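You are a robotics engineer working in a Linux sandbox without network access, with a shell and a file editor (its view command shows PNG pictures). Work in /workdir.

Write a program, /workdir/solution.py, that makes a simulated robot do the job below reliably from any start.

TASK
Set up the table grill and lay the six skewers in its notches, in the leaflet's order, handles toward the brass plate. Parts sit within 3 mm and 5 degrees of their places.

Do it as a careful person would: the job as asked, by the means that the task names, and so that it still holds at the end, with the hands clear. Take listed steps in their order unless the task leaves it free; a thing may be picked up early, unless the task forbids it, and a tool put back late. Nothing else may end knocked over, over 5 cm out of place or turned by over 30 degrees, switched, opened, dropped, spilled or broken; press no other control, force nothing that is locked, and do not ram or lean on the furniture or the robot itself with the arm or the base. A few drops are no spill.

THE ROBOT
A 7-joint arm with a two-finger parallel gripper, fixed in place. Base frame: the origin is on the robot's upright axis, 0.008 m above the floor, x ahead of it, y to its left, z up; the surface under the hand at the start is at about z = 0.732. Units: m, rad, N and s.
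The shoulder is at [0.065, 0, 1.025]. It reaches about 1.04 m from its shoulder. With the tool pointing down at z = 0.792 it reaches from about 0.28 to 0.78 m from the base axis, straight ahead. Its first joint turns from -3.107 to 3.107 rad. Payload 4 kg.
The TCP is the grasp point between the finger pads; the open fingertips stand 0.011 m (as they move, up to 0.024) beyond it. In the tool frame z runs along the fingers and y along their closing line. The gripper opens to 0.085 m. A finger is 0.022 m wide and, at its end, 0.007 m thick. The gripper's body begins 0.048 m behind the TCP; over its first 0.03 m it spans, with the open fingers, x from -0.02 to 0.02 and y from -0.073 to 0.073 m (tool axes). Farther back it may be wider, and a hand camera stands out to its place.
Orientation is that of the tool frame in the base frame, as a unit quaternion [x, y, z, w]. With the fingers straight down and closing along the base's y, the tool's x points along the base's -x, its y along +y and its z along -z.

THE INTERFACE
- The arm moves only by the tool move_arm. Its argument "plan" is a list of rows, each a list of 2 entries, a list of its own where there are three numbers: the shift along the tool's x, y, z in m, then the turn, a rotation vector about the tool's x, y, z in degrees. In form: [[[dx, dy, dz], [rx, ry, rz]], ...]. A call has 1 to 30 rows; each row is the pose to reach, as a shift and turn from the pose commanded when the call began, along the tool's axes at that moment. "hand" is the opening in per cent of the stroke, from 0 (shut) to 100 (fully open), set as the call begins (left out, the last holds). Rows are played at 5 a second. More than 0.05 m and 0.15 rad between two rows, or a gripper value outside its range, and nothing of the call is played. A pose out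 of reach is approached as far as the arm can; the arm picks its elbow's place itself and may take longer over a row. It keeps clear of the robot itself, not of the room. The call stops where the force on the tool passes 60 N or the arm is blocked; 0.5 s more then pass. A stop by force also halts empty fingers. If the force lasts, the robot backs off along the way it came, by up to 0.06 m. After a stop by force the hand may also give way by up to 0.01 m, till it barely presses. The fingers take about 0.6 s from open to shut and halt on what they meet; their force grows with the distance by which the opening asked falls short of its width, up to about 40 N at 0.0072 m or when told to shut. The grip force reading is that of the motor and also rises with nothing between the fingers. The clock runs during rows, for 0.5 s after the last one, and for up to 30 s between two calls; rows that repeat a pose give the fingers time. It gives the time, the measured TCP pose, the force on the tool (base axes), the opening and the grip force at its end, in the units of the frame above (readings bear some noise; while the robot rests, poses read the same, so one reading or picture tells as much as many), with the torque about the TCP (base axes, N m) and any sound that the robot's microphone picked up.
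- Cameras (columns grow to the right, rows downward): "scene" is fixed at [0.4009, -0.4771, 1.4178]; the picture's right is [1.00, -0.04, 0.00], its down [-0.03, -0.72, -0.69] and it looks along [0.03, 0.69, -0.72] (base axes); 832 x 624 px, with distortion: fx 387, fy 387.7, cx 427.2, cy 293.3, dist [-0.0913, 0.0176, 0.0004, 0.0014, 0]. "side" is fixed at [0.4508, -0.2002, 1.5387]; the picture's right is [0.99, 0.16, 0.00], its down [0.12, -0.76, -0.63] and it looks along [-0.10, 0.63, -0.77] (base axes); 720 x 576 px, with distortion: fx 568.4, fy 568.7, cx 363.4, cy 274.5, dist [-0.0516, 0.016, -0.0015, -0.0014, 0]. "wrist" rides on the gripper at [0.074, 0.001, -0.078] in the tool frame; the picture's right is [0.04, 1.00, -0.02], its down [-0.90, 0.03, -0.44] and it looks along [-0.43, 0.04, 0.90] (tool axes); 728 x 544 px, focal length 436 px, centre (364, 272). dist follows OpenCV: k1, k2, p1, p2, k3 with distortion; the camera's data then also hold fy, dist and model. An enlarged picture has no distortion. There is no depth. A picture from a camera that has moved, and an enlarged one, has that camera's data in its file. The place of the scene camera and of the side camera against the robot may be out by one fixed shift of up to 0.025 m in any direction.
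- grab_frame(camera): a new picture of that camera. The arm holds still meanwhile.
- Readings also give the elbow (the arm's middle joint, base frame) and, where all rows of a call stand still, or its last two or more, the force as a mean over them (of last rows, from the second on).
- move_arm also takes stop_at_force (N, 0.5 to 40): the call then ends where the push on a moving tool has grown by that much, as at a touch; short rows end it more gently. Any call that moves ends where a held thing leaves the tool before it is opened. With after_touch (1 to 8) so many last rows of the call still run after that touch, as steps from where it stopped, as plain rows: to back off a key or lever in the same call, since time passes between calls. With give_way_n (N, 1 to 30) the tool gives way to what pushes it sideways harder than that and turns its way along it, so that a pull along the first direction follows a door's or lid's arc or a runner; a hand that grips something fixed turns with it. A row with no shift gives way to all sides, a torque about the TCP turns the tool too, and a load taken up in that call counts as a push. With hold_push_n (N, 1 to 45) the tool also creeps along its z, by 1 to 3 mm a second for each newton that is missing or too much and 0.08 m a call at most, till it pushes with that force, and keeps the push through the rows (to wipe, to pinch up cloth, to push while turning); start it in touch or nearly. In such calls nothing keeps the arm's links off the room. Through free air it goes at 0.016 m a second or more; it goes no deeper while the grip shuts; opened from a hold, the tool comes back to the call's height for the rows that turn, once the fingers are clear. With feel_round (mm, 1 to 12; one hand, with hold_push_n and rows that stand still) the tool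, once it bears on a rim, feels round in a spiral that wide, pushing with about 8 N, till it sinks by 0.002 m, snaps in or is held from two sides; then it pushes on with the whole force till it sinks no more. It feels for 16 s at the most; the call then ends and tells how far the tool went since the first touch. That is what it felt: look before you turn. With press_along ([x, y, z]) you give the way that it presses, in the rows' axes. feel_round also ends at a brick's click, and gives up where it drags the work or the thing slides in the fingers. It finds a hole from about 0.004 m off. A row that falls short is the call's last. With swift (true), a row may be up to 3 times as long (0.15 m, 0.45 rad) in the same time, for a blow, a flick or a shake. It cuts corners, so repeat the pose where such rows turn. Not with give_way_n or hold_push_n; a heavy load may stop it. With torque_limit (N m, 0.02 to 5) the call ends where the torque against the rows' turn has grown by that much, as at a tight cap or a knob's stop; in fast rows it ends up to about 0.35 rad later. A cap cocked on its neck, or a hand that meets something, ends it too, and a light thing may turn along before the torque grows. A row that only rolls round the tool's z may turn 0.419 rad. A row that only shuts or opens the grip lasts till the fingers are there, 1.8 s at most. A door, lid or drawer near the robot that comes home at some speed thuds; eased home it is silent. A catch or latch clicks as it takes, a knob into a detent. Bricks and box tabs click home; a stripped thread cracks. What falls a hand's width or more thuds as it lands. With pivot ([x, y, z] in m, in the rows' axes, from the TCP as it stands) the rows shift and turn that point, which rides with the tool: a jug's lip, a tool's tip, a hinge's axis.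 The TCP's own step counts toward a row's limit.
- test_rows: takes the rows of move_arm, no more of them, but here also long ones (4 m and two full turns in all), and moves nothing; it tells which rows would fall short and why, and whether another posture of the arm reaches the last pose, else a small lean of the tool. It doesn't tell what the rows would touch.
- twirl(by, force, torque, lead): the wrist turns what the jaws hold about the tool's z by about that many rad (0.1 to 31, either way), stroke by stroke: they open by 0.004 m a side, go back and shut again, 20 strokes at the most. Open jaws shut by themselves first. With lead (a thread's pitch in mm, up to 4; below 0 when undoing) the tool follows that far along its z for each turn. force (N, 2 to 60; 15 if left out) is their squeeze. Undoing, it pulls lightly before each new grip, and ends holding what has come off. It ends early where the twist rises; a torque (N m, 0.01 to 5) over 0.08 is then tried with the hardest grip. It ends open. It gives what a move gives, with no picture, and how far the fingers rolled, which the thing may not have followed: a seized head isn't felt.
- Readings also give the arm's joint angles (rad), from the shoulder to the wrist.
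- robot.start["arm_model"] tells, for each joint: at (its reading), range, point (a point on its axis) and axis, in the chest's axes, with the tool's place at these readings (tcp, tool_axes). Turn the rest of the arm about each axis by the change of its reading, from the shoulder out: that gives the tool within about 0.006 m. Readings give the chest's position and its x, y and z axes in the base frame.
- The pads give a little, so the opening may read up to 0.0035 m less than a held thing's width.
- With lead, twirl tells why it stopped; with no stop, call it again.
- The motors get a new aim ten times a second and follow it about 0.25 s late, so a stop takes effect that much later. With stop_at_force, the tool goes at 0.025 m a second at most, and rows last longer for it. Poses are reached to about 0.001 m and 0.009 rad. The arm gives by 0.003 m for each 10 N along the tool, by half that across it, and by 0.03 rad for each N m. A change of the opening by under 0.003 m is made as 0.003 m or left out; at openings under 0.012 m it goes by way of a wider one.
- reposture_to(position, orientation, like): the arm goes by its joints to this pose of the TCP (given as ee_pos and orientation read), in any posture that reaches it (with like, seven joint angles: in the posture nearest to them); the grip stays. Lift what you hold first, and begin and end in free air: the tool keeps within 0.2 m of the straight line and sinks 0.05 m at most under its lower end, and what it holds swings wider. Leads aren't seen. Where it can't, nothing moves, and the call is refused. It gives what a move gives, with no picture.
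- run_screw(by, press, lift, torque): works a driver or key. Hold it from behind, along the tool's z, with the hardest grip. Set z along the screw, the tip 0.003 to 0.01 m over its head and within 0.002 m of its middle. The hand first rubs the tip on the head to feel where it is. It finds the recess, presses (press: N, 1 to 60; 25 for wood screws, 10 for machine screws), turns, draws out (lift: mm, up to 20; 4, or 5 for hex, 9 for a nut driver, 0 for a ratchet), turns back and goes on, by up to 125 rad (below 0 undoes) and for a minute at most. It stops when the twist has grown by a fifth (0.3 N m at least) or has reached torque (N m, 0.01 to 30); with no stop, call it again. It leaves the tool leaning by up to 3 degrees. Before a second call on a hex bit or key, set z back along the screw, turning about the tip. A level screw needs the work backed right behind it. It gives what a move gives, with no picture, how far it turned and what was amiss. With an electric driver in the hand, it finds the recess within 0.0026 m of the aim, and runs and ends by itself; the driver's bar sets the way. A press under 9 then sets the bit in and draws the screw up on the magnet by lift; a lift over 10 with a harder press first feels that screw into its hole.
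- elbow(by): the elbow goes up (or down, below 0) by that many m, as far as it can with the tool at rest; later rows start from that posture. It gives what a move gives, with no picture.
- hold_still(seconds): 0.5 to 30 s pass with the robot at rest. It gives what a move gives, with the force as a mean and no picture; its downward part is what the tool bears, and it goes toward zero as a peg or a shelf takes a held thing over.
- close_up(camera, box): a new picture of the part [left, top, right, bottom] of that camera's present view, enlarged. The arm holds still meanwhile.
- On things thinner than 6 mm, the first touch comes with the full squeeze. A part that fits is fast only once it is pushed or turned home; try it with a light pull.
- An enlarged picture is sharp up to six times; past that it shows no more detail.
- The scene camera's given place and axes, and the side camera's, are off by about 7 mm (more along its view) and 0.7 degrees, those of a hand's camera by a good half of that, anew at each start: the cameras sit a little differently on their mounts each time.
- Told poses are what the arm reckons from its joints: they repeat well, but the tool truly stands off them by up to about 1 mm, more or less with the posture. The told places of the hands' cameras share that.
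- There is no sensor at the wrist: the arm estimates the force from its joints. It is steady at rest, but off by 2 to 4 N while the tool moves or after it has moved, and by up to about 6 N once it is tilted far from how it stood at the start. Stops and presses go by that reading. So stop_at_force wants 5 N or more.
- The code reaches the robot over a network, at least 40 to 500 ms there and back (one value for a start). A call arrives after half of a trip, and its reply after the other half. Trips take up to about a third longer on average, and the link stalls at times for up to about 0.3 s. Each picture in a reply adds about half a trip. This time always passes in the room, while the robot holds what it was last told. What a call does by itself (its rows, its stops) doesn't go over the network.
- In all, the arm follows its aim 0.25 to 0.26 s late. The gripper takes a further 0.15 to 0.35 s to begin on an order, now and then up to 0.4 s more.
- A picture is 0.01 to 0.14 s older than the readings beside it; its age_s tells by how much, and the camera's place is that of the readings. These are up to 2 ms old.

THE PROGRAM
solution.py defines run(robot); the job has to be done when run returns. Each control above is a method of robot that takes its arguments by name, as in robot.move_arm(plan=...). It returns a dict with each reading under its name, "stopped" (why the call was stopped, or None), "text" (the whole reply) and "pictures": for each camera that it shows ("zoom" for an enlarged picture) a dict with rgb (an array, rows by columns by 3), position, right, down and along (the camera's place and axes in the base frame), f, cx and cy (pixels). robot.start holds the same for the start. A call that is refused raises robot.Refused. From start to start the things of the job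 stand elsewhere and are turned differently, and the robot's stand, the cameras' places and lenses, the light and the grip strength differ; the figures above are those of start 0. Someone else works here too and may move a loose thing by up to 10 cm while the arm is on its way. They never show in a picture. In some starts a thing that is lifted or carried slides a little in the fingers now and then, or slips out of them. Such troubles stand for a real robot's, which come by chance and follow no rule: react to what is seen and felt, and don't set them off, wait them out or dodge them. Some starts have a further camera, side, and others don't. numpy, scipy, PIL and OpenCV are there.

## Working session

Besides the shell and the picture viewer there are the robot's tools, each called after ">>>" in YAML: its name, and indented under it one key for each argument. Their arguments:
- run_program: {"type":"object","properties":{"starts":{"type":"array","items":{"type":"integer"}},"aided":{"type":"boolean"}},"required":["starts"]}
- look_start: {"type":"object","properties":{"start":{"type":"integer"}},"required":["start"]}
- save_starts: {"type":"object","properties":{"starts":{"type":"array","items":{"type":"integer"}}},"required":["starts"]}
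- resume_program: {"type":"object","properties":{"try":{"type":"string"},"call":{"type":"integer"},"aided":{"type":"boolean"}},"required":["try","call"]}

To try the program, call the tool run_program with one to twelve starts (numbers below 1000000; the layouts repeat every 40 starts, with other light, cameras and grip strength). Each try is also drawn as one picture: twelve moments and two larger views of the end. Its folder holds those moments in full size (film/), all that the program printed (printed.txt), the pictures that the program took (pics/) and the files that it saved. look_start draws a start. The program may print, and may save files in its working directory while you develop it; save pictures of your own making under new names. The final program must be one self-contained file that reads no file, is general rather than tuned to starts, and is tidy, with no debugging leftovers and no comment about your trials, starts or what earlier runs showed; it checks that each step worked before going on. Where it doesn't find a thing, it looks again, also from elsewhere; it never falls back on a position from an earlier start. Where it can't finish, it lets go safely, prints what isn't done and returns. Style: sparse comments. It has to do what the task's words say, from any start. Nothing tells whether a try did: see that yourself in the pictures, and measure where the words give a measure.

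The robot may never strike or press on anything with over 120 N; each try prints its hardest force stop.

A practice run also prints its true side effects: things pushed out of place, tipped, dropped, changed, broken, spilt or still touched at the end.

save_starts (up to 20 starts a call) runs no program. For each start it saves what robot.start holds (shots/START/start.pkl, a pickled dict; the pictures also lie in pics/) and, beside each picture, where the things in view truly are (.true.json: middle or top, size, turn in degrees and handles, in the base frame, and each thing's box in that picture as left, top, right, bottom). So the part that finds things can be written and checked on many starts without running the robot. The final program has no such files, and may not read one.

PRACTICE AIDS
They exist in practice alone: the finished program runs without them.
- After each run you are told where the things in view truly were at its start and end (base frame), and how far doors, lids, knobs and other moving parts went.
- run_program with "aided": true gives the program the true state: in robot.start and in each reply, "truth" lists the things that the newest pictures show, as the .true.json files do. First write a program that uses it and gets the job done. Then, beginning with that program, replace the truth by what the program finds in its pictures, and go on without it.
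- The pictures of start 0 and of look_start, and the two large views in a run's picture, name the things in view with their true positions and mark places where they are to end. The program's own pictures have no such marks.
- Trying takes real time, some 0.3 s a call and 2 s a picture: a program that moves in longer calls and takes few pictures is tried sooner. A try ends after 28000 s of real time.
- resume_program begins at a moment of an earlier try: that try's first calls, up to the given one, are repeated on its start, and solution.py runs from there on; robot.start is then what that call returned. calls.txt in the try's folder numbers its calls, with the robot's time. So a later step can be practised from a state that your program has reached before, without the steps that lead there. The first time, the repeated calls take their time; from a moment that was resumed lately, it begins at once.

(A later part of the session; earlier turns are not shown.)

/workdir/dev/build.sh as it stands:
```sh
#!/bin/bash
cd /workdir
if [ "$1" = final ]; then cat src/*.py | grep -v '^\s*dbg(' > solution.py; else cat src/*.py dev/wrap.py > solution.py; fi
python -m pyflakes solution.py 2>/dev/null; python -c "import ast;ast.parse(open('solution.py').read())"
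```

View /workdir/view/a.jpg

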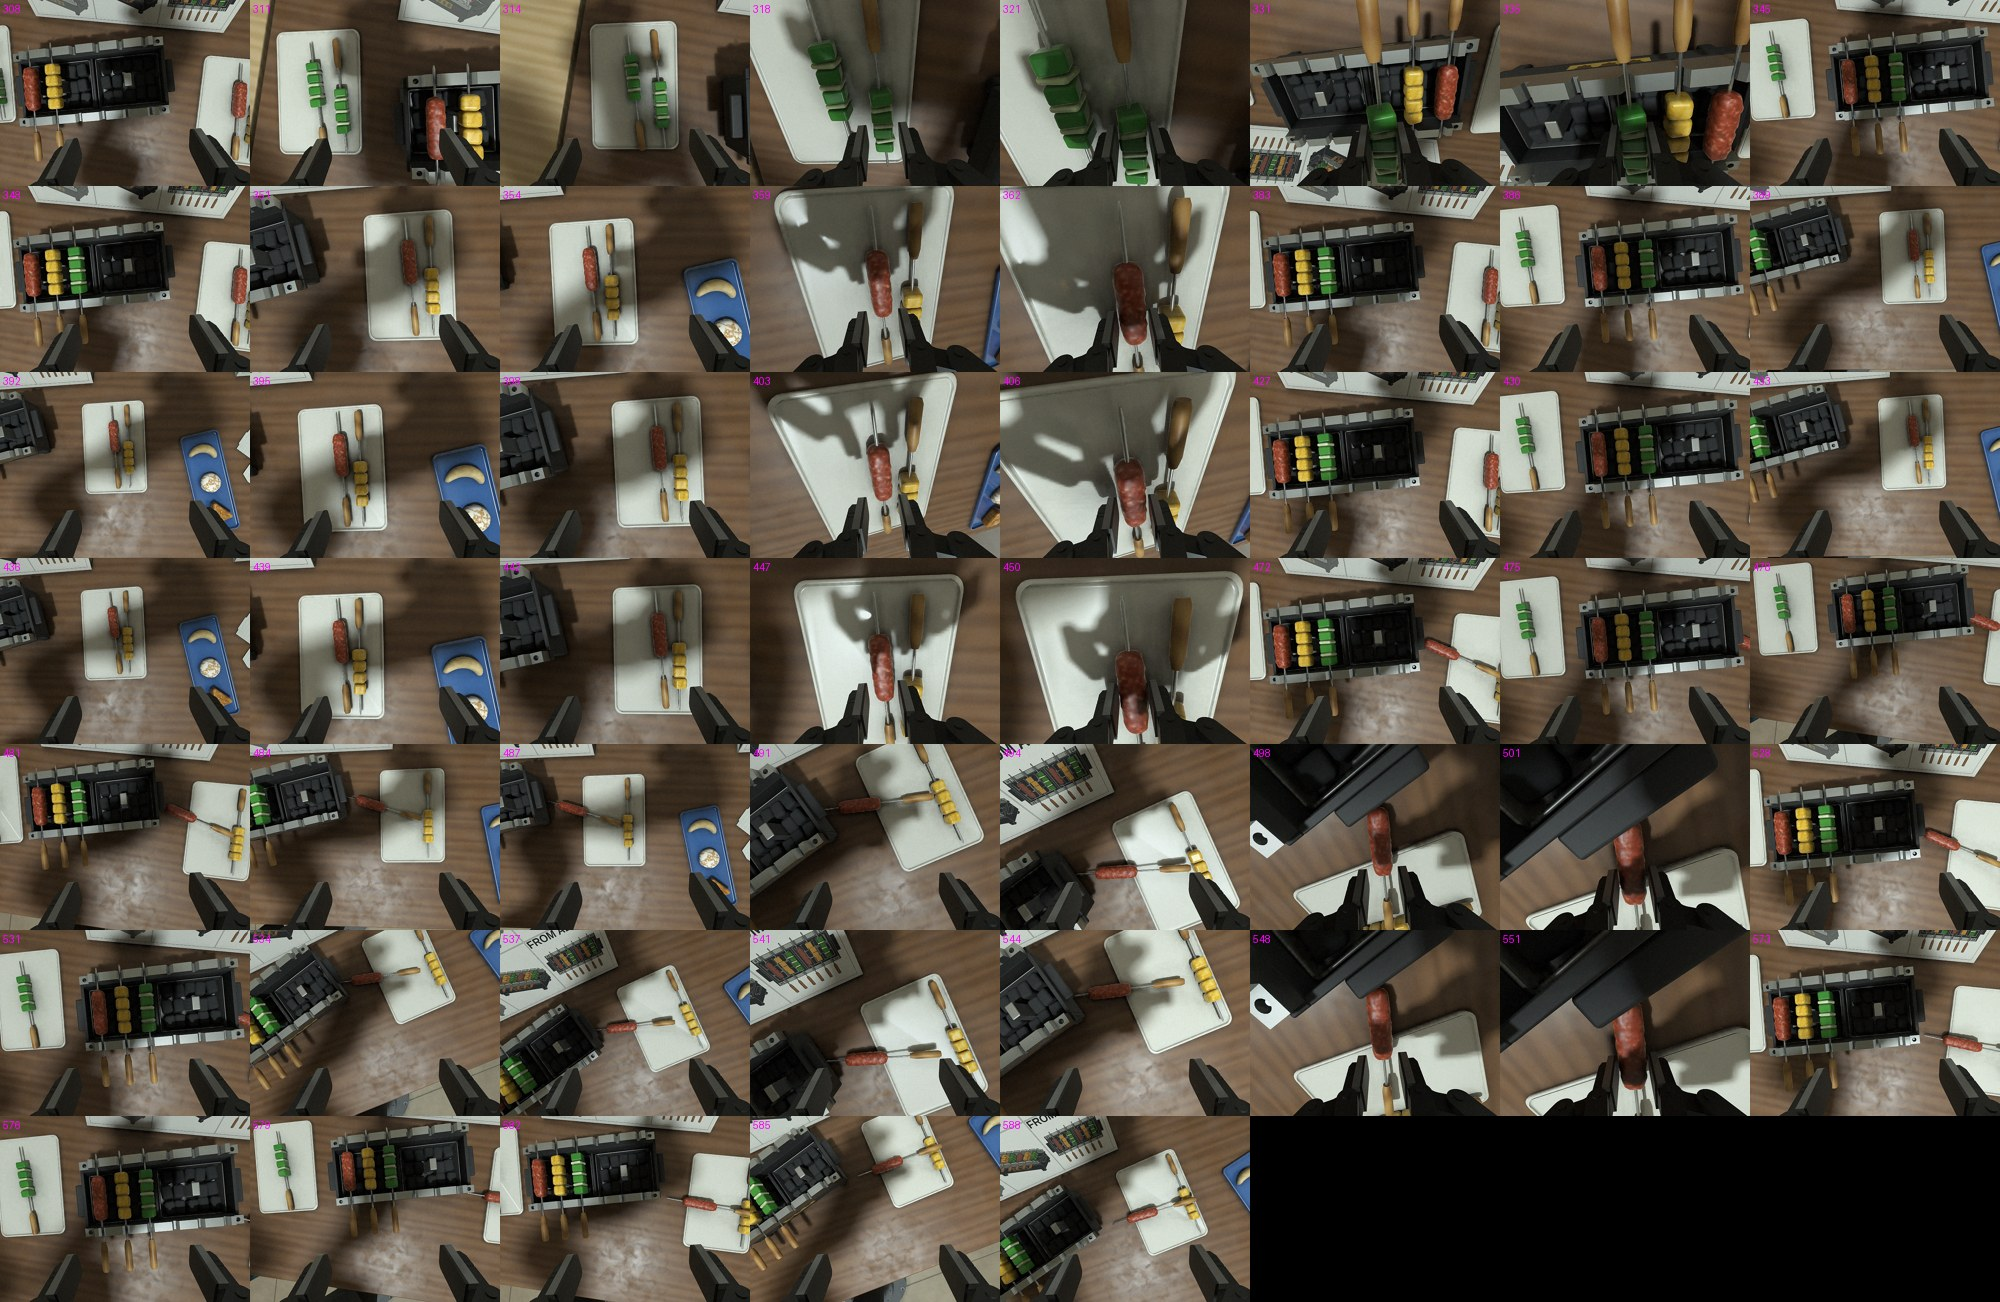

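View /workdir/view/b.jpg

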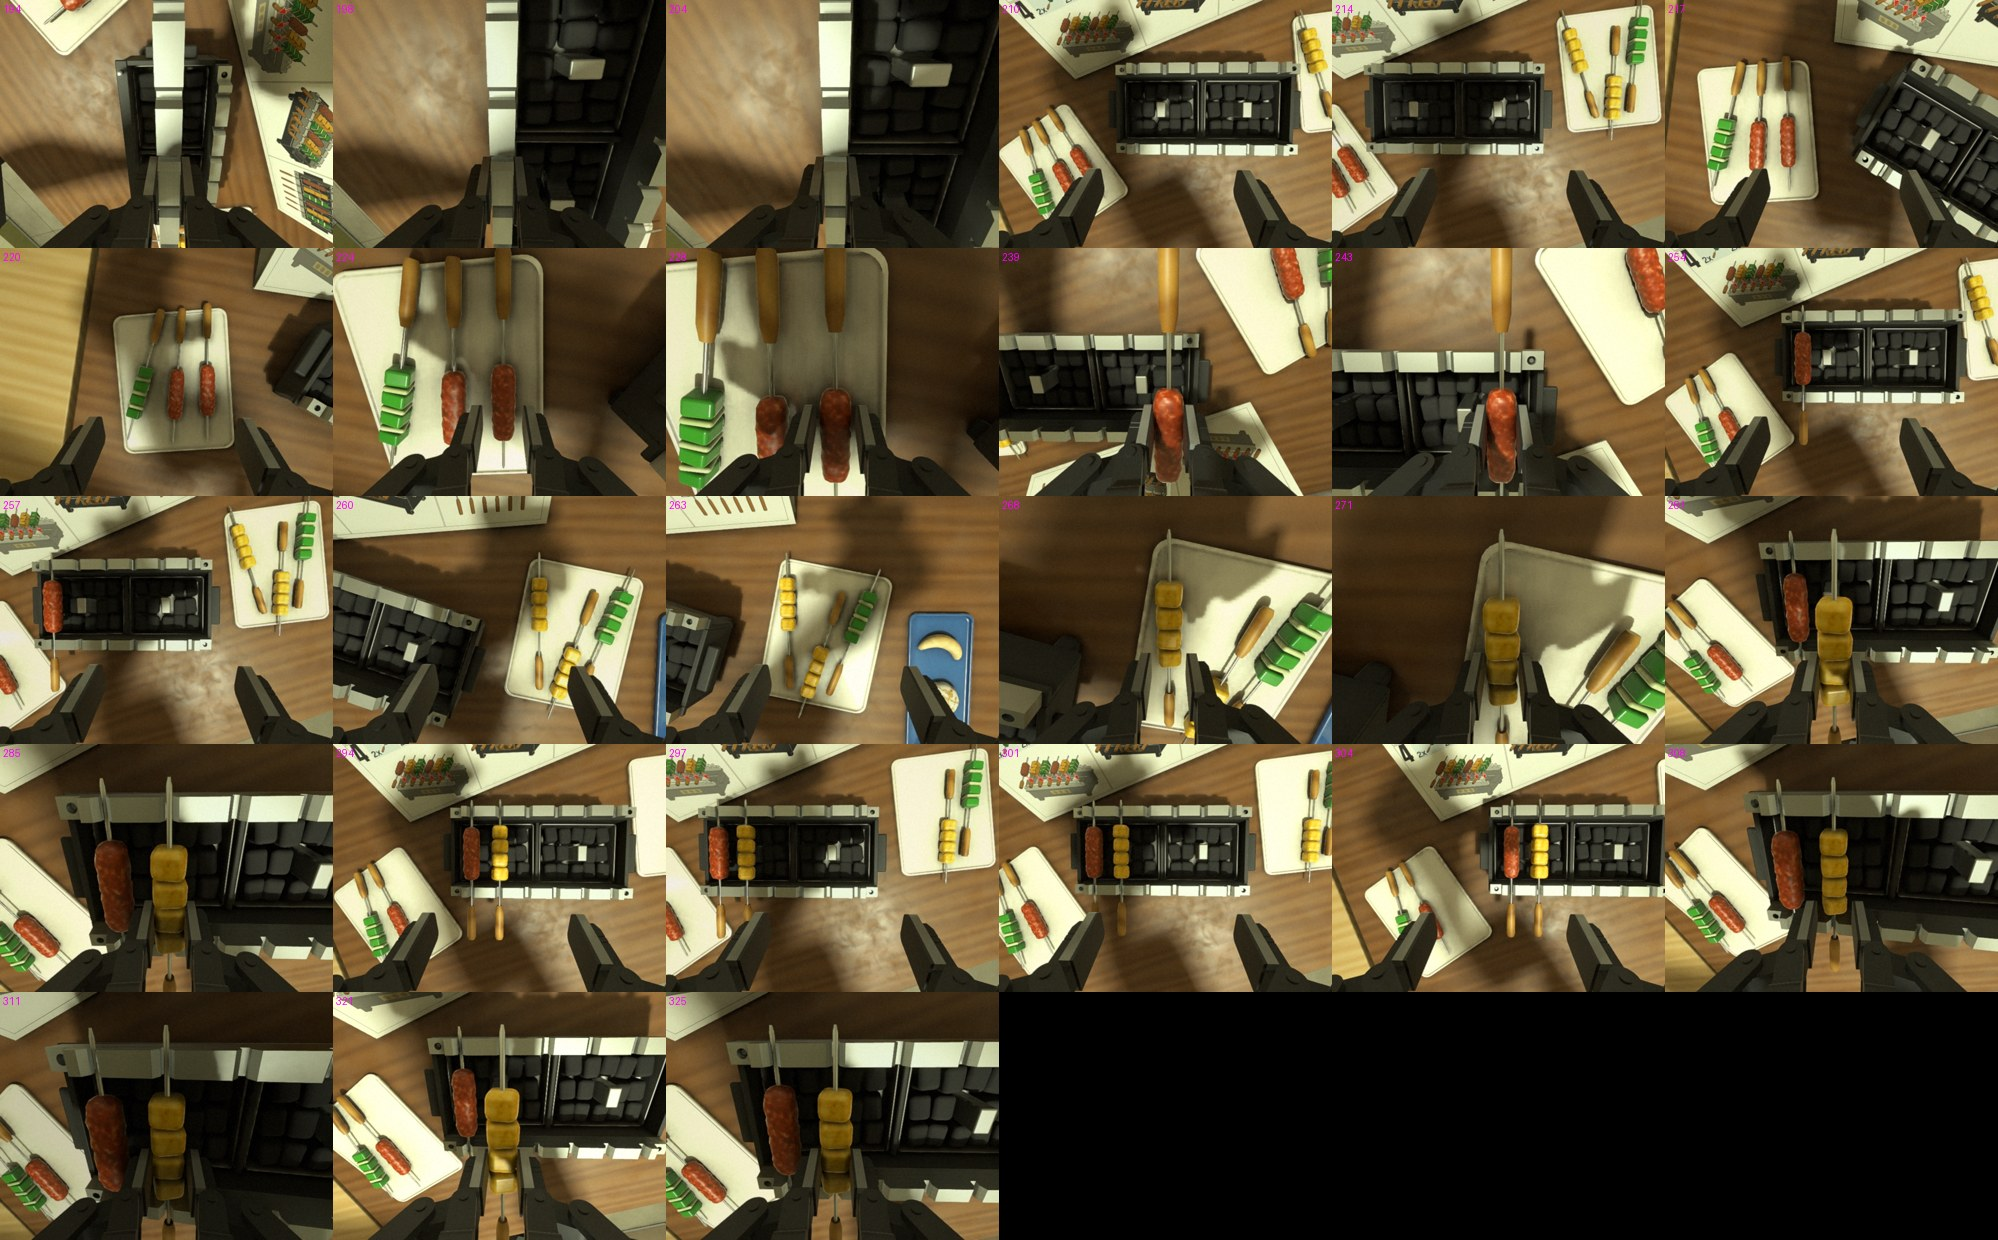

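```bash
cd /workdir && dev/build.sh && cat dev/d.sh
```

```text
#!/bin/bash
# d.sh run from to [grep -v pattern]
awk -F'[][]' -v a=$2 -v b=$3 '{ if (substr($0,1,1)=="[") p=($2+0>=a && $2+0<=b); if (p) print}' /workdir/runs/$1/dbg.txt | grep -v "${4:-^$}" | sed 's/  */ /g; s/stopped in //; s/the force on the tool changed by as much as was aske\?/force/' | cut -c1-150
```

>>> run_program:
  starts: [1037,1026,1001,156,120]
  aided: true

```text
start 1037: the program ran to its end; ended at 679 s after 424 calls; force stops 0; side effects: none; picture: runs/032_start1037/film.png
truly, at the start (base frame, m): table grill middle [0.435, 0.396, 0.777], turned -27.0 degrees; charcoal basket middle [0.091, 0.39, 0.758], turned 47.0 degrees; charcoal basket middle [0.475, 0.074, 0.758], turned -53.0 degrees; notched rail middle [0.278, 0.232, 0.746], turned 140.0 degrees; notched rail middle [0.352, 0.279, 0.746], turned -22.0 degrees; mince skewer middle [0.654, 0.188, 0.747], turned -36.0 degrees; chicken skewer middle [0.68, 0.165, 0.747], turned 141.0 degrees; pepper skewer middle [0.202, 0.558, 0.747], turned -22.0 degrees; mince skewer middle [0.148, 0.593, 0.747], turned 151.0 degrees; chicken skewer middle [0.62, 0.209, 0.747], turned 137.0 degrees; pepper skewer middle [0.241, 0.541, 0.747], turned 156.0 degrees; oblong plate middle [0.653, 0.188, 0.736], turned -39.0 degrees; triangle pastry middle [0.737, -0.09, 0.747], turned -16.0 degrees; round biscuit middle [0.771, -0.03, 0.747], turned -28.0 degrees; long blue dish middle [0.771, -0.03, 0.737], turned -28.0 degrees
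truly, at the end (base frame, m): table grill middle [0.435, 0.396, 0.777], turned -27.0 degrees; charcoal basket middle [0.377, 0.426, 0.784], turned -27.0 degrees; charcoal basket middle [0.494, 0.367, 0.784], turned -27.0 degrees; notched rail middle [0.41, 0.345, 0.821], turned 153.0 degrees; notched rail middle [0.462, 0.448, 0.821], turned -27.0 degrees; mince skewer middle [0.442, 0.364, 0.826], turned -27.0 degrees; chicken skewer middle [0.478, 0.348, 0.826], turned -27.0 degrees; pepper skewer middle [0.514, 0.328, 0.826], turned -27.0 degrees; mince skewer middle [0.333, 0.419, 0.826], turned -27.0 degrees; chicken skewer middle [0.37, 0.401, 0.826], turned -27.0 degrees; pepper skewer middle [0.406, 0.382, 0.826], turned -27.0 degrees; grill leaflet middle [0.62, 0.553, 0.866], turned -39.0 degrees; oblong plate middle [0.206, 0.569, 0.736], turned -28.0 degrees
The grill is set up and the six skewers lie in its notches.
real 516 s, cpu 60 s, 424 calls

start 1026: the program ran to its end; ended at 1087 s after 626 calls; force stops 0; side effects: none; picture: runs/032_start1026/film.png
truly, at the start (base frame, m): table grill middle [0.502, 0.297, 0.783], turned -73.0 degrees; charcoal basket middle [0.141, 0.388, 0.765], turned 4.0 degrees; charcoal basket middle [0.462, -0.038, 0.765], turned -134.0 degrees; notched rail middle [0.333, 0.174, 0.754], turned -61.0 degrees; notched rail middle [0.412, 0.191, 0.754], turned 130.0 degrees; mince skewer middle [0.325, 0.505, 0.756], turned 134.0 degrees; chicken skewer middle [0.636, 0.129, 0.756], turned -54.0 degrees; pepper skewer middle [0.677, 0.043, 0.756], turned -76.0 degrees; mince skewer middle [0.361, 0.481, 0.756], turned 139.0 degrees; chicken skewer middle [0.622, 0.062, 0.756],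 turned 106.0 degrees; pepper skewer middle [0.291, 0.538, 0.756], turned 123.0 degrees
truly, at the end (base frame, m): table grill middle [0.502, 0.297, 0.783], turned -73.0 degrees; charcoal basket middle [0.483, 0.357, 0.79], turned -73.0 degrees; charcoal basket middle [0.521, 0.237, 0.79], turned -73.0 degrees; notched rail middle [0.45, 0.28, 0.826], turned -73.0 degrees; notched rail middle [0.554, 0.312, 0.826], turned 107.0 degrees; mince skewer middle [0.483, 0.271, 0.83], turned -73.0 degrees; chicken skewer middle [0.461, 0.344, 0.83], turned -73.0 degrees; pepper skewer middle [0.506, 0.198, 0.83], turned -73.0 degrees; mince skewer middle [0.449, 0.381, 0.83], turned -73.0 degrees; chicken skewer middle [0.495, 0.234, 0.83], turned -73.0 degrees; pepper skewer middle [0.472, 0.307, 0.83], turned -73.0 degrees; grill leaflet middle [0.698, 0.425, 0.874], turned -51.0 degrees; oblong plate middle [0.316, 0.501, 0.745], turned -37.0 degrees; oblong plate middle [0.646, 0.074, 0.745], turned -66.0 degrees
skewer 5 (chicken): it is no longer where it was seen.
The grill is set up and the six skewers lie in its notches.
real 813 s, cpu 119 s, 626 calls

start 1001: the program ran to its end; ended at 785 s after 420 calls; force stops 0; side effects: none; picture: runs/032_start1001/film.png
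truly, at the start (base frame, m): table grill middle [0.551, 0.39, 0.784], turned -62.0 degrees; charcoal basket middle [0.203, 0.512, 0.767], turned 120.0 degrees; charcoal basket middle [0.56, 0.058, 0.767], turned -47.0 degrees; notched rail middle [0.325, 0.352, 0.755], turned 140.0 degrees; notched rail middle [0.471, 0.306, 0.755], turned -65.0 degrees; mince skewer middle [0.382, 0.65, 0.757], turned 125.0 degrees; chicken skewer middle [0.449, 0.563, 0.757], turned 109.0 degrees; pepper skewer middle [0.801, 0.096, 0.757], turned 111.0 degrees; mince skewer middle [0.387, 0.579, 0.757], turned 110.0 degrees; chicken skewer middle [0.733, 0.21, 0.757], turned -66.0 degrees; pepper skewer middle [0.732, 0.145, 0.757], turned 104.0 degrees; triangle pastry middle [0.755, -0.095, 0.756], turned -40.0 degrees; oblong plate middle [0.762, 0.146, 0.746], turned -58.0 degrees; round biscuit middle [0.812, -0.053, 0.757], turned -52.0 degrees; long blue dish middle [0.812, -0.053, 0.748], turned -52.0 degrees
truly, at the end (base frame, m): table grill middle [0.551, 0.39, 0.784], turned -62.0 degrees; charcoal basket middle [0.523, 0.442, 0.791], turned 118.0 degrees; charcoal basket middle [0.58, 0.335, 0.791], turned -62.0 degrees; notched rail middle [0.504, 0.364, 0.826], turned 118.0 degrees; notched rail middle [0.599, 0.415, 0.826], turned -62.0 degrees; mince skewer middle [0.539, 0.362, 0.83], turned -62.0 degrees; chicken skewer middle [0.504, 0.428, 0.83], turned -62.0 degrees; pepper skewer middle [0.574, 0.295, 0.83], turned -62.0 degrees; mince skewer middle [0.485, 0.461, 0.83], turned -62.0 degrees; chicken skewer middle [0.557, 0.328, 0.83], turned -62.0 degrees; pepper skewer middle [0.521, 0.395, 0.83], turned -62.0 degrees; oblong plate middle [0.403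, 0.601, 0.746], turned -55.0 degrees; grill leaflet middle [0.732, 0.592, 0.876], turned -53.0 degrees
The grill is set up and the six skewers lie in its notches.
real 584 s, cpu 94 s, 420 calls

start 156: the program ran to its end; ended at 740 s after 459 calls; force stops 0; side effects: none; picture: runs/032_start156/film.png
truly, at the start (base frame, m): table grill middle [0.553, 0.336, 0.791], turned -57.0 degrees; charcoal basket middle [0.422, 0.178, 0.773], turned -62.0 degrees; charcoal basket middle [0.523, -0.095, 0.773], turned -54.0 degrees; notched rail middle [0.241, 0.319, 0.762], turned 122.0 degrees; notched rail middle [0.324, 0.127, 0.762], turned 125.0 degrees; mince skewer middle [0.626, 0.087, 0.763], turned -67.0 degrees; chicken skewer middle [0.366, 0.475, 0.763], turned 123.0 degrees; pepper skewer middle [0.691, 0.036, 0.763], turned -56.0 degrees; mince skewer middle [0.327, 0.551, 0.763], turned -49.0 degrees; chicken skewer middle [0.654, 0.057, 0.763], turned 122.0 degrees; pepper skewer middle [0.336, 0.516, 0.763], turned -56.0 degrees; oblong plate middle [0.662, 0.06, 0.752], turned -59.0 degrees; grill leaflet middle [0.731, 0.413, 0.882], turned -54.0 degrees
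truly, at the end (base frame, m): table grill middle [0.553, 0.336, 0.791], turned -57.0 degrees; charcoal basket middle [0.519, 0.39, 0.798], turned -57.0 degrees; charcoal basket middle [0.587, 0.284, 0.798], turned -57.0 degrees; notched rail middle [0.599, 0.367, 0.833], turned 123.0 degrees; notched rail middle [0.508, 0.307, 0.833], turned -57.0 degrees; mince skewer middle [0.542, 0.307, 0.837], turned -57.0 degrees; chicken skewer middle [0.501, 0.371, 0.837], turned -57.0 degrees; pepper skewer middle [0.584, 0.244, 0.837], turned -57.0 degrees; mince skewer middle [0.48, 0.403, 0.837], turned -57.0 degrees; chicken skewer middle [0.564, 0.276, 0.837], turned -57.0 degrees; pepper skewer middle [0.522, 0.34, 0.837], turned -57.0 degrees; grill leaflet middle [0.731, 0.413, 0.882], turned -54.0 degrees; oblong plate middle [0.35, 0.512, 0.752], turned -52.0 degrees
truly, parts that move: white pastry box inner wall turns from 90 (shut) to 0 (open) degrees: 0 at the start, 0 to 0 on the way, 0 at the end
basket 2: it is no longer where it was seen.
The grill is set up and the six skewers lie in its notches.
real 554 s, cpu 83 s, 459 calls

start 120: the program ran to its end; ended at 1083 s after 617 calls; force stops 0; side effects: none; picture: runs/032_start120/film.png
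truly, at the start (base frame, m): table grill middle [0.366, 0.538, 0.773], turned -21.0 degrees; charcoal basket middle [-0.001, 0.569, 0.756], turned 35.0 degrees; charcoal basket middle [0.541, 0.181, 0.756], turned 139.0 degrees; notched rail middle [0.22, 0.373, 0.744], turned -34.0 degrees; notched rail middle [0.254, 0.421, 0.744], turned -45.0 degrees; mince skewer middle [0.195, 0.693, 0.746], turned -34.0 degrees; chicken skewer middle [0.561, 0.377, 0.746], turned 149.0 degrees; pepper skewer middle [0.091, 0.737, 0.746], turned 139.0 degrees; mince skewer middle [0.643, 0.338, 0.746], turned 142.0 degrees; chicken skewer middle [0.13, 0.7, 0.746], turned 144.0 degrees; pepper skewer middle [0.605, 0.383, 0.746], turned 156.0 degrees; triangle pastry middle [0.695, 0.113, 0.745], turned -8.0 degrees; round biscuit middle [0.72, 0.179, 0.746], turned -20.0 degrees; long blue dish middle [0.72, 0.179, 0.736], turned -20.0 degrees
truly, at the end (base frame, m): table grill middle [0.366, 0.538, 0.773], turned -21.0 degrees; charcoal basket middle [0.307, 0.562, 0.781], turned -21.0 degrees; charcoal basket middle [0.425, 0.515, 0.781], turned 159.0 degrees; notched rail middle [0.346, 0.487, 0.816], turned 159.0 degrees; notched rail middle [0.386, 0.588, 0.816], turned 159.0 degrees; mince skewer middle [0.268, 0.548, 0.82], turned -21.0 degrees; chicken skewer middle [0.41, 0.493, 0.82], turned -21.0 degrees; pepper skewer middle [0.447, 0.48, 0.82], turned -21.0 degrees; mince skewer middle [0.374, 0.507, 0.82], turned -21.0 degrees; chicken skewer middle [0.303, 0.535, 0.82], turned -21.0 degrees; pepper skewer middle [0.339, 0.521, 0.82], turned -21.0 degrees; grill leaflet middle [0.466, 0.807, 0.864], turned -33.0 degrees; oblong plate middle [0.14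, 0.712, 0.735], turned -36.0 degrees
skewer 6 (pepper): it slipped out of the fingers.
The grill is set up and the six skewers lie in its notches.
real 811 s, cpu 122 s, 617 calls
```

```bash
cd /workdir && cp old/final_028.py solution.py && python dev/sum.py 032 && dev/d.sh 032_start1026 215 400 'pinch\|still there\|check grill\|gap\|\] grill' | head -70
```

```text
032_start1001 OK   2.7 0.7 0.9 0.8 -0.8 +0.4 -0.1 +0.2 +0.0 -0.5 | 420 calls 785s
     [203] SLID 0.67 0.78 [361] SLID 0.75 0.86
032_start1026 OK   0.6 0.6 1.3 0.8 -1.1 -0.7 -1.3 -1.5 -1.1 -1.3 | 626 calls 1087s
     [129] SLID 0.67 0.7 [224] NOT IN PLACE skewer 1 (mince) [264] SLID 0.59 0.73 [281] NOT IN PLACE skewer 1 (mince) [303] SLID 0.72 0.85 [367] NOT IN PLACE skewer 1 (mince) [389] SLID 0.67 0.86 [499] it is no longer where it was seen [549] NOT IN PLACE skewer 5 (chicken)
032_start1037 OK   1.4 1.2 1.7 1.2 +0.3 +0.9 +0.1 +0.3 +2.2 +0.5 | 424 calls 679s
     [66] STOP lower [367] SLID 0.71 0.82
032_start120 OK   1.2 0.7 0.7 0.5 -2.2 -1.5 -1.3 -1.5 -1.3 +0.1 | 617 calls 1083s
     [243] SLID 0.6 0.82 [281] SLID 0.63 0.79 [297] NOT IN PLACE skewer 2 (chicken) [297] NOT IN PLACE skewer 3 (pepper) [343] NOT IN PLACE skewer 3 (pepper) [420] NOT IN PLACE skewer 4 (mince) [482] SLID 0.66 0.77 [540] NOT IN PLACE skewer 6 (pepper) [579] NOT IN PLACE skewer 6 (pepper) [609] it slipped
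032_start156 OK   1.6 0.8 1.6 0.9 -0.4 -0.3 +0.5 -0.7 +0.9 +0.2 | 459 calls 740s
     [96] it is no longer where it was seen
[224] review skewer 1 (mince) [-2.4 -0.2 -0. ] [ 0. -0. -0.4] mince s0.71 v1.00 err[-1.9 0.8 -0.3 0. ] tilt8
[224] NOT IN PLACE skewer 1 (mince)
[230] examine mince s0.77 v1.00 err[ 1. 0.5 2.9 -0. ] tilt8
[230] == skewer 1 (mince) mince s0.77 v1.00 err[ 1. 0.5 2.9 -0. ] tilt8
[230] grasp cost 0.1 yaw 0 [0. 0.] [-13. 0. 17.] 28
[260] width 0.02 3.2 [ 0.4 -0.2 0.2]
[264] SLID 0.59 0.73
[264] in hand [ 0.2 0. -12.6] [ 0. 16.2 0.1] mince s0.73 v0.52 err[ 0.5 0.8 -13. 0.3] tilt31 2.7
[268] in hand [-0.2 0.1 -0.2] [-0. -0.3 0.2] mince s0.73 v0.52 err[ 3.1 5. -6.5 9.4] tilt35 2.9
[272] down [[-1.2, 0.8, -0.8], [-1.2, 0.8, -0.6]] slant 16
[281] review skewer 1 (mince) [-2.6 -0.1 0. ] [ 0. 0. -0.2] mince s0.72 v1.00 err[-0.2 0. -0.3 0.2] tilt66
[281] NOT IN PLACE skewer 1 (mince)
[287] examine mince s0.73 v1.00 err[ 0.5 -0.1 3.7 -0. ] tilt66
[287] == skewer 1 (mince) mince s0.73 v1.00 err[ 0.5 -0.1 3.7 -0. ] tilt66
[287] grasp cost 0.1 yaw 0 [0. 0.] [-13. 0. 17.] 28
[299] width 0.02 0.7 [-0. -0.2 0. ]
[300] STOP row 1: the held thing left the tool; the commanded pose is ['carry', 'bring', 'move', 'play']
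[303] SLID 0.72 0.85
[303] in hand [-0.3 -0.3 2.8] [ 0. -5.1 -0.1] mince s0.85 v0.61 err[ -9.4 -19.6 8.2 -54. ] tilt89 1.1
[307] in hand [ 0.2 0.2 -0.7] [0. 0.1 0. ] mince s0.85 v0.61 err[-21. -25.5 4.9 -84.5] tilt89 1.2
[309] down [[0.4, -0.5, -0.4], [0.2, -0.5, -0.6]] slant 5
[318] review skewer 1 (mince) [-2.2 -0.5 0. ] [0. 0. 0.7] mince s0.66 v1.00 err[-0.3 0.6 -0.3 0. ] tilt97
[324] examine chicken s0.44 v1.00 err[ 68.5 61.1 -0.8 -27.4] WRONG KIND
[324] seek
[330] examine chicken s0.45 v1.00 err[ 52.6 67.6 -0.8 -29.9] WRONG KIND
[330] seek
[336] examine chicken s0.74 v1.00 err[ 0.5 -0.2 -0.8 0.2]
[336] == skewer 2 (chicken) chicken s0.74 v1.00 err[ 0.5 -0.2 -0.8 0.2]
[336] grasp cost 3.5 yaw 0 [0. 0.] [-13. 0. 17.] 25
[348] width 0.02 1.0 [ 0.5 -0. 0.8]
[352] in hand [-0.3 -0.2 0.4] [ 0. -0.7 0. ] chicken s0.82 v0.57 err[-0.3 0.5 0.1 -0.4] 1.2
[356] in hand [ 0. -0. -0.] [-0. -0.1 0. ] chicken s0.78 v0.57 err[-0.7 0.7 0.4 -0.4] tilt1 1.0
[358] down [[0.1, 0.4, 0.2], [-0.2, 0.4, 0.6]] slant 1
[367] review skewer 1 (mince) [-4. -0.5 -0. ] [-0. -0. 0.6] mince s0.74 v1.00 err[-2.1 0.4 -0.3 -0. ] tilt97
[367] NOT IN PLACE skewer 1 (mince)
[367] review skewer 2 (chicken) [-0.2 0.4 -0. ] [-0. 0. 0.3] chicken s0.70 v1.00 err[-0.3 0.1 -0.3 -0.3] tilt8
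[373] examine mince s0.79 v1.00 err[ 0.2 0.2 2.1 -0.6] tilt97
[373] == skewer 1 (mince) mince s0.79 v1.00 err[ 0.2 0.2 2.1 -0.6] tilt97
[373] grasp cost 5.4 yaw 0 [0. 0.] [-13. 0. 17.] 25
[385] width 0.0196 1.2 [ 0.4 -0.3 0.3]
[389] SLID 0.67 0.86
[389] in hand [-0.4 -0.3 -3.1] [ 0. -5.7 -0. ] mince s0.86 v0.74 err[-6.2 16.5 7.4 41.3] tilt90 0.8
[393] in hand [ 0.1 -0.3 -0.5] [-0. 0.1 -0. ] mince s0.87 v0.74 err[-24.4 -25.5 4.6 -90.8] tilt90 1.2
[396] down [[-0.5, 0.5, 0.4], [-0.3, 0.5, 0.4]] slant 6
```

```bash
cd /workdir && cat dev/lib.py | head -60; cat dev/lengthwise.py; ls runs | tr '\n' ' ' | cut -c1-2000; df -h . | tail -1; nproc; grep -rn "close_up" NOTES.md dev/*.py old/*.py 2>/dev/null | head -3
```

```text
import sys,pickle,time,json,glob,os
for f in sorted(glob.glob('/workdir/src/*.py')): exec(compile(open(f).read(),f,'exec'))
np.set_printoptions(suppress=True,linewidth=200)
def dbg(*a): print(*a)
def truth_things(T,k=None):
    out=[]
    for t in T or []:
        n=t['name']
        sh=GRILL if n=='table grill' else BASKET if 'basket' in n else RAIL if 'rail' in n else SKEWER if 'skewer' in n else None
        if sh is None: continue
        if sh is SKEWER: P=frame(t['centre'],UP*(t['yaw']+90+180*(t['tilt']>90))*DEG)@frame((0.0255*k,0,0))
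        else: P=frame([*t['centre'][:2],t['foot_top_z'][0]],UP*(t['yaw']+90*(sh is BASKET))*DEG)
        out.append(Thing(sh,P,k,kind=n.split()[0] if sh is SKEWER else None));out[-1].tilt=t['tilt'];out[-1].raw=t
    return out
class Run:
    def __init__(s,d):
        if not os.path.isdir(str(d)): d=glob.glob('/workdir/runs/%03d_*'%int(d))[0]
        s.d=d;s.log=pickle.load(open(d+'/log.pkl','rb'))
        files=sorted(f for f in glob.glob(d+'/pics/*.png') if not os.path.basename(f).startswith('000'))
        s.shots={};st=None;s.k=s.z=None
        for e in s.log:
            if 'ee_pos' in e['reply']: st=e['reply']
            for t in e['reply'].get('truth') or []:
                if t['name']=='table grill' and s.k is None: s.k=t['size'][0]/0.3;s.z=t['foot_top_z'][0]
            if e['name'] in('grab_frame','close_up'):
                s.shots[e['n']]=dict(e,state=st,file=files[len(s.shots)] if len(s.shots)<len(files) else None)
        s.corr=None
        if os.path.exists(d+'/corr.npy'): s.corr=np.r_[np.load(d+'/corr.npy'),np.zeros(5)][:12]
        if os.path.exists(d+'/corr2.npy'): s.corr=np.load(d+'/corr2.npy')
    def view(s,n,corr=True):
        e=s.shots[n];p=dict(list(e['reply']['pictures'].values())[0]);p['rgb']=cv2.imread(e['file'])[:,:,::-1].copy();st=e['state']
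        v=View(p,frame(st['ee_pos'],Rotation.from_quat(st['orientation']).as_rotvec()),joint_screws(s.log[0]['reply'],st['joint angles']),st['width'],s.corr if corr else UNCORRECTED);v.n=n
        return v
    def truth(s,n): return truth_things(s.log[[e['n'] for e in s.log].index(n)]['reply'].get('truth'),s.k)
    def where(s,name): return [n for n,e in s.shots.items() if name in e['stack']]
def draw(v,things,zoom=1,mask=True,crop=None,gamma=0.75):
    im=(255*(v.rgb[:,:,::-1]/255)**gamma).astype(np.uint8)
    if mask: cv2.drawContours(im,cv2.findContours(v.clear.astype(np.uint8),cv2.RETR_LIST,cv2.CHAIN_APPROX_SIMPLE)[0],-1,(255,128,0),1)
    im=cv2.resize(im,None,fx=zoom,fy=zoom,interpolation=cv2.INTER_CUBIC)
    for j,t in enumerate(things):
        P=apply(t.pose,t.shape.points*t.scale);T=t.shape.tangents@t.pose[:3,:3].T
        P=P+unit(np.cross(T,P-v.pose[:3,3]))*(t.shape.radius*t.scale)[:,None]
        for u in (v.project(P)+0.5)*zoom-0.5:
            if np.abs(u).max()<1e4: cv2.circle(im,tuple(np.round(u*16).astype(int)),16,[(0,255,0),(0,0,255),(255,0,255),(0,255,255)][j%4],-1,cv2.LINE_AA,4)
    if crop is not None:
        u=(v.project(crop[0])*zoom).astype(int);w,h=crop[1:]
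        x=np.clip(u[0]-w//2,0,im.shape[1]-w);y=np.clip(u[1]-h//2,0,im.shape[0]-h);im=im[y:y+h,x:x+w].copy()
    cv2.putText(im,str(getattr(v,'n','')),(5,22),0,0.7,(0,255,255),2)
    return im
def sheet(ims,cols,w=None,out='/workdir/view/a.jpg'):
    if w: ims=[cv2.resize(i,(w,w*i.shape[0]//i.shape[1]),interpolation=cv2.INTER_AREA) for i in ims]
    ims=list(ims)
    while len(ims)%cols: ims.append(ims[0]*0)
    cv2.imwrite(out,np.vstack([np.hstack(ims[i:i+cols]) for i in range(0,len(ims),cols)]))
def err(a,t):
    d=inverse(t.pose)@a.pose;y=wrap(yaw_of(d)*360/a.shape.turns)*a.shape.turns/360
    return np.r_[d[:3,3]*1e3,y/DEG]
import re,sys,glob,numpy as np,collections
D=collections.defaultdict(list)
for a in sys.argv[1:]:
  for f in glob.glob('runs/%s*/dbg.txt'%a):
    g=None;seen=set();slid=False;yaw=0
    for l in open(f):
        m=re.match(r'\[\d+\] grill grill.*err\[(.*?)\]',l)
        if m: g=np.array(m[1].split(),float)
        m=re.match(r'\[\d+\] == (skewer \d)',l)
        if m: seen.discard(m[1]);slid=False
        if 'SLID' in l: slid=True
        m=re.search(r'grasp cost \S+ yaw (\S+)',l)
        if m: yaw=abs(int(m[1]))>90
        m=re.match(r'\[\d+\] review (skewer \d) \((\w+)\) \[(.*?)\].* s(\S+) v.*err\[(.*?)\]',l)
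        if m and m[1] not in seen:
            seen.add(m[1]);est=float(m[3].split()[0]);e=np.array(m[5].split(),float)
            if abs(e[:2]).max()<6:
                row=(est,e[0]-g[1],est-e[0]+g[1]);D[m[2]].append(row);D['slid %d yaw %d'%(slid,yaw)].append(row)
for k in sorted(D):
    A=np.array(D[k]);print('%-14s n%3d  est %+.2f±%.2f  review error %+.2f±%.2f  true %+.2f±%.2f  max %.1f'%(k,len(A),*np.c_[A.mean(0),A.std(0)].ravel(),abs(A[:,2]).max()))
003_start0 004_start1 005_start14 005_start22 005_start37 005_start6 005_start8 005_start9 006_start0 007_start0 008_start0 009_start22 009_start4 010_start0 010_start14 010_start17 010_start18 011_start4 013_start17 014_start49 014_start51 014_start54 014_start55 014_start58 014_start62 014_start72 014_start74 015_start22 015_start4 015_start49 015_start72 016_start22 016_start72 017_start22 017_start4 017_start54 017_start72 018_start22 018_start54 018_start58 018_start72 019_start42 019_start43 019_start45 019_start49 019_start51 019_start54 019_start58 019_start72 020_start47 020_start50 020_start52 020_start53 020_start56 020_start59 020_start60 020_start61 020_start63 020_start72 021_start60 021_start64 021_start65 021_start66 021_start67 021_start68 021_start69 021_start70 021_start71 021_start73 022_start42 022_start52 022_start59 022_start60 022_start65 022_start71 023_start42 023_start59 023_start65 024_start41 024_start44 024_start46 024_start48 024_start57 024_start60 024_start65 024_start75 024_start76 024_start77 024_start78 024_start79 025_start117 025_start80 025_start82 025_start83 025_start85 025_start87 025_start88 025_start90 025_start91 025_start92 025_start93 025_start95 026_start101 026_start102 026_start103 026_start104 026_start106 026_start107 026_start112 026_start117 026_start91 026_start96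 026_start98 026_start99 027_start54 027_start57 027_start72 027_start77 028_start120 028_start123 028_start127 028_start131 028_start134 028_start137 028_start141 028_start145 028_start149 028_start152 028_start156 028_start159 030_start1001 030_start1004 030_start1006 030_start1009 030_start1012 030_start1015 030_start1018 030_start1022 030_start1026 030_start1030 030_start1034 030_start1037 032_start1001 032_start1026 032_start1037 032_start120 032_start156 
/dev/vda        252G  9.0G   73G  12% /
2
dev/base.py:47:        r=s.r.close_up(camera='wrist',box=[int(u-w),int(v-h),int(u+w),int(v+h)]);c=r['pictures']['zoom']
dev/lib.py:25:            if e['name'] in('grab_frame','close_up'):
```

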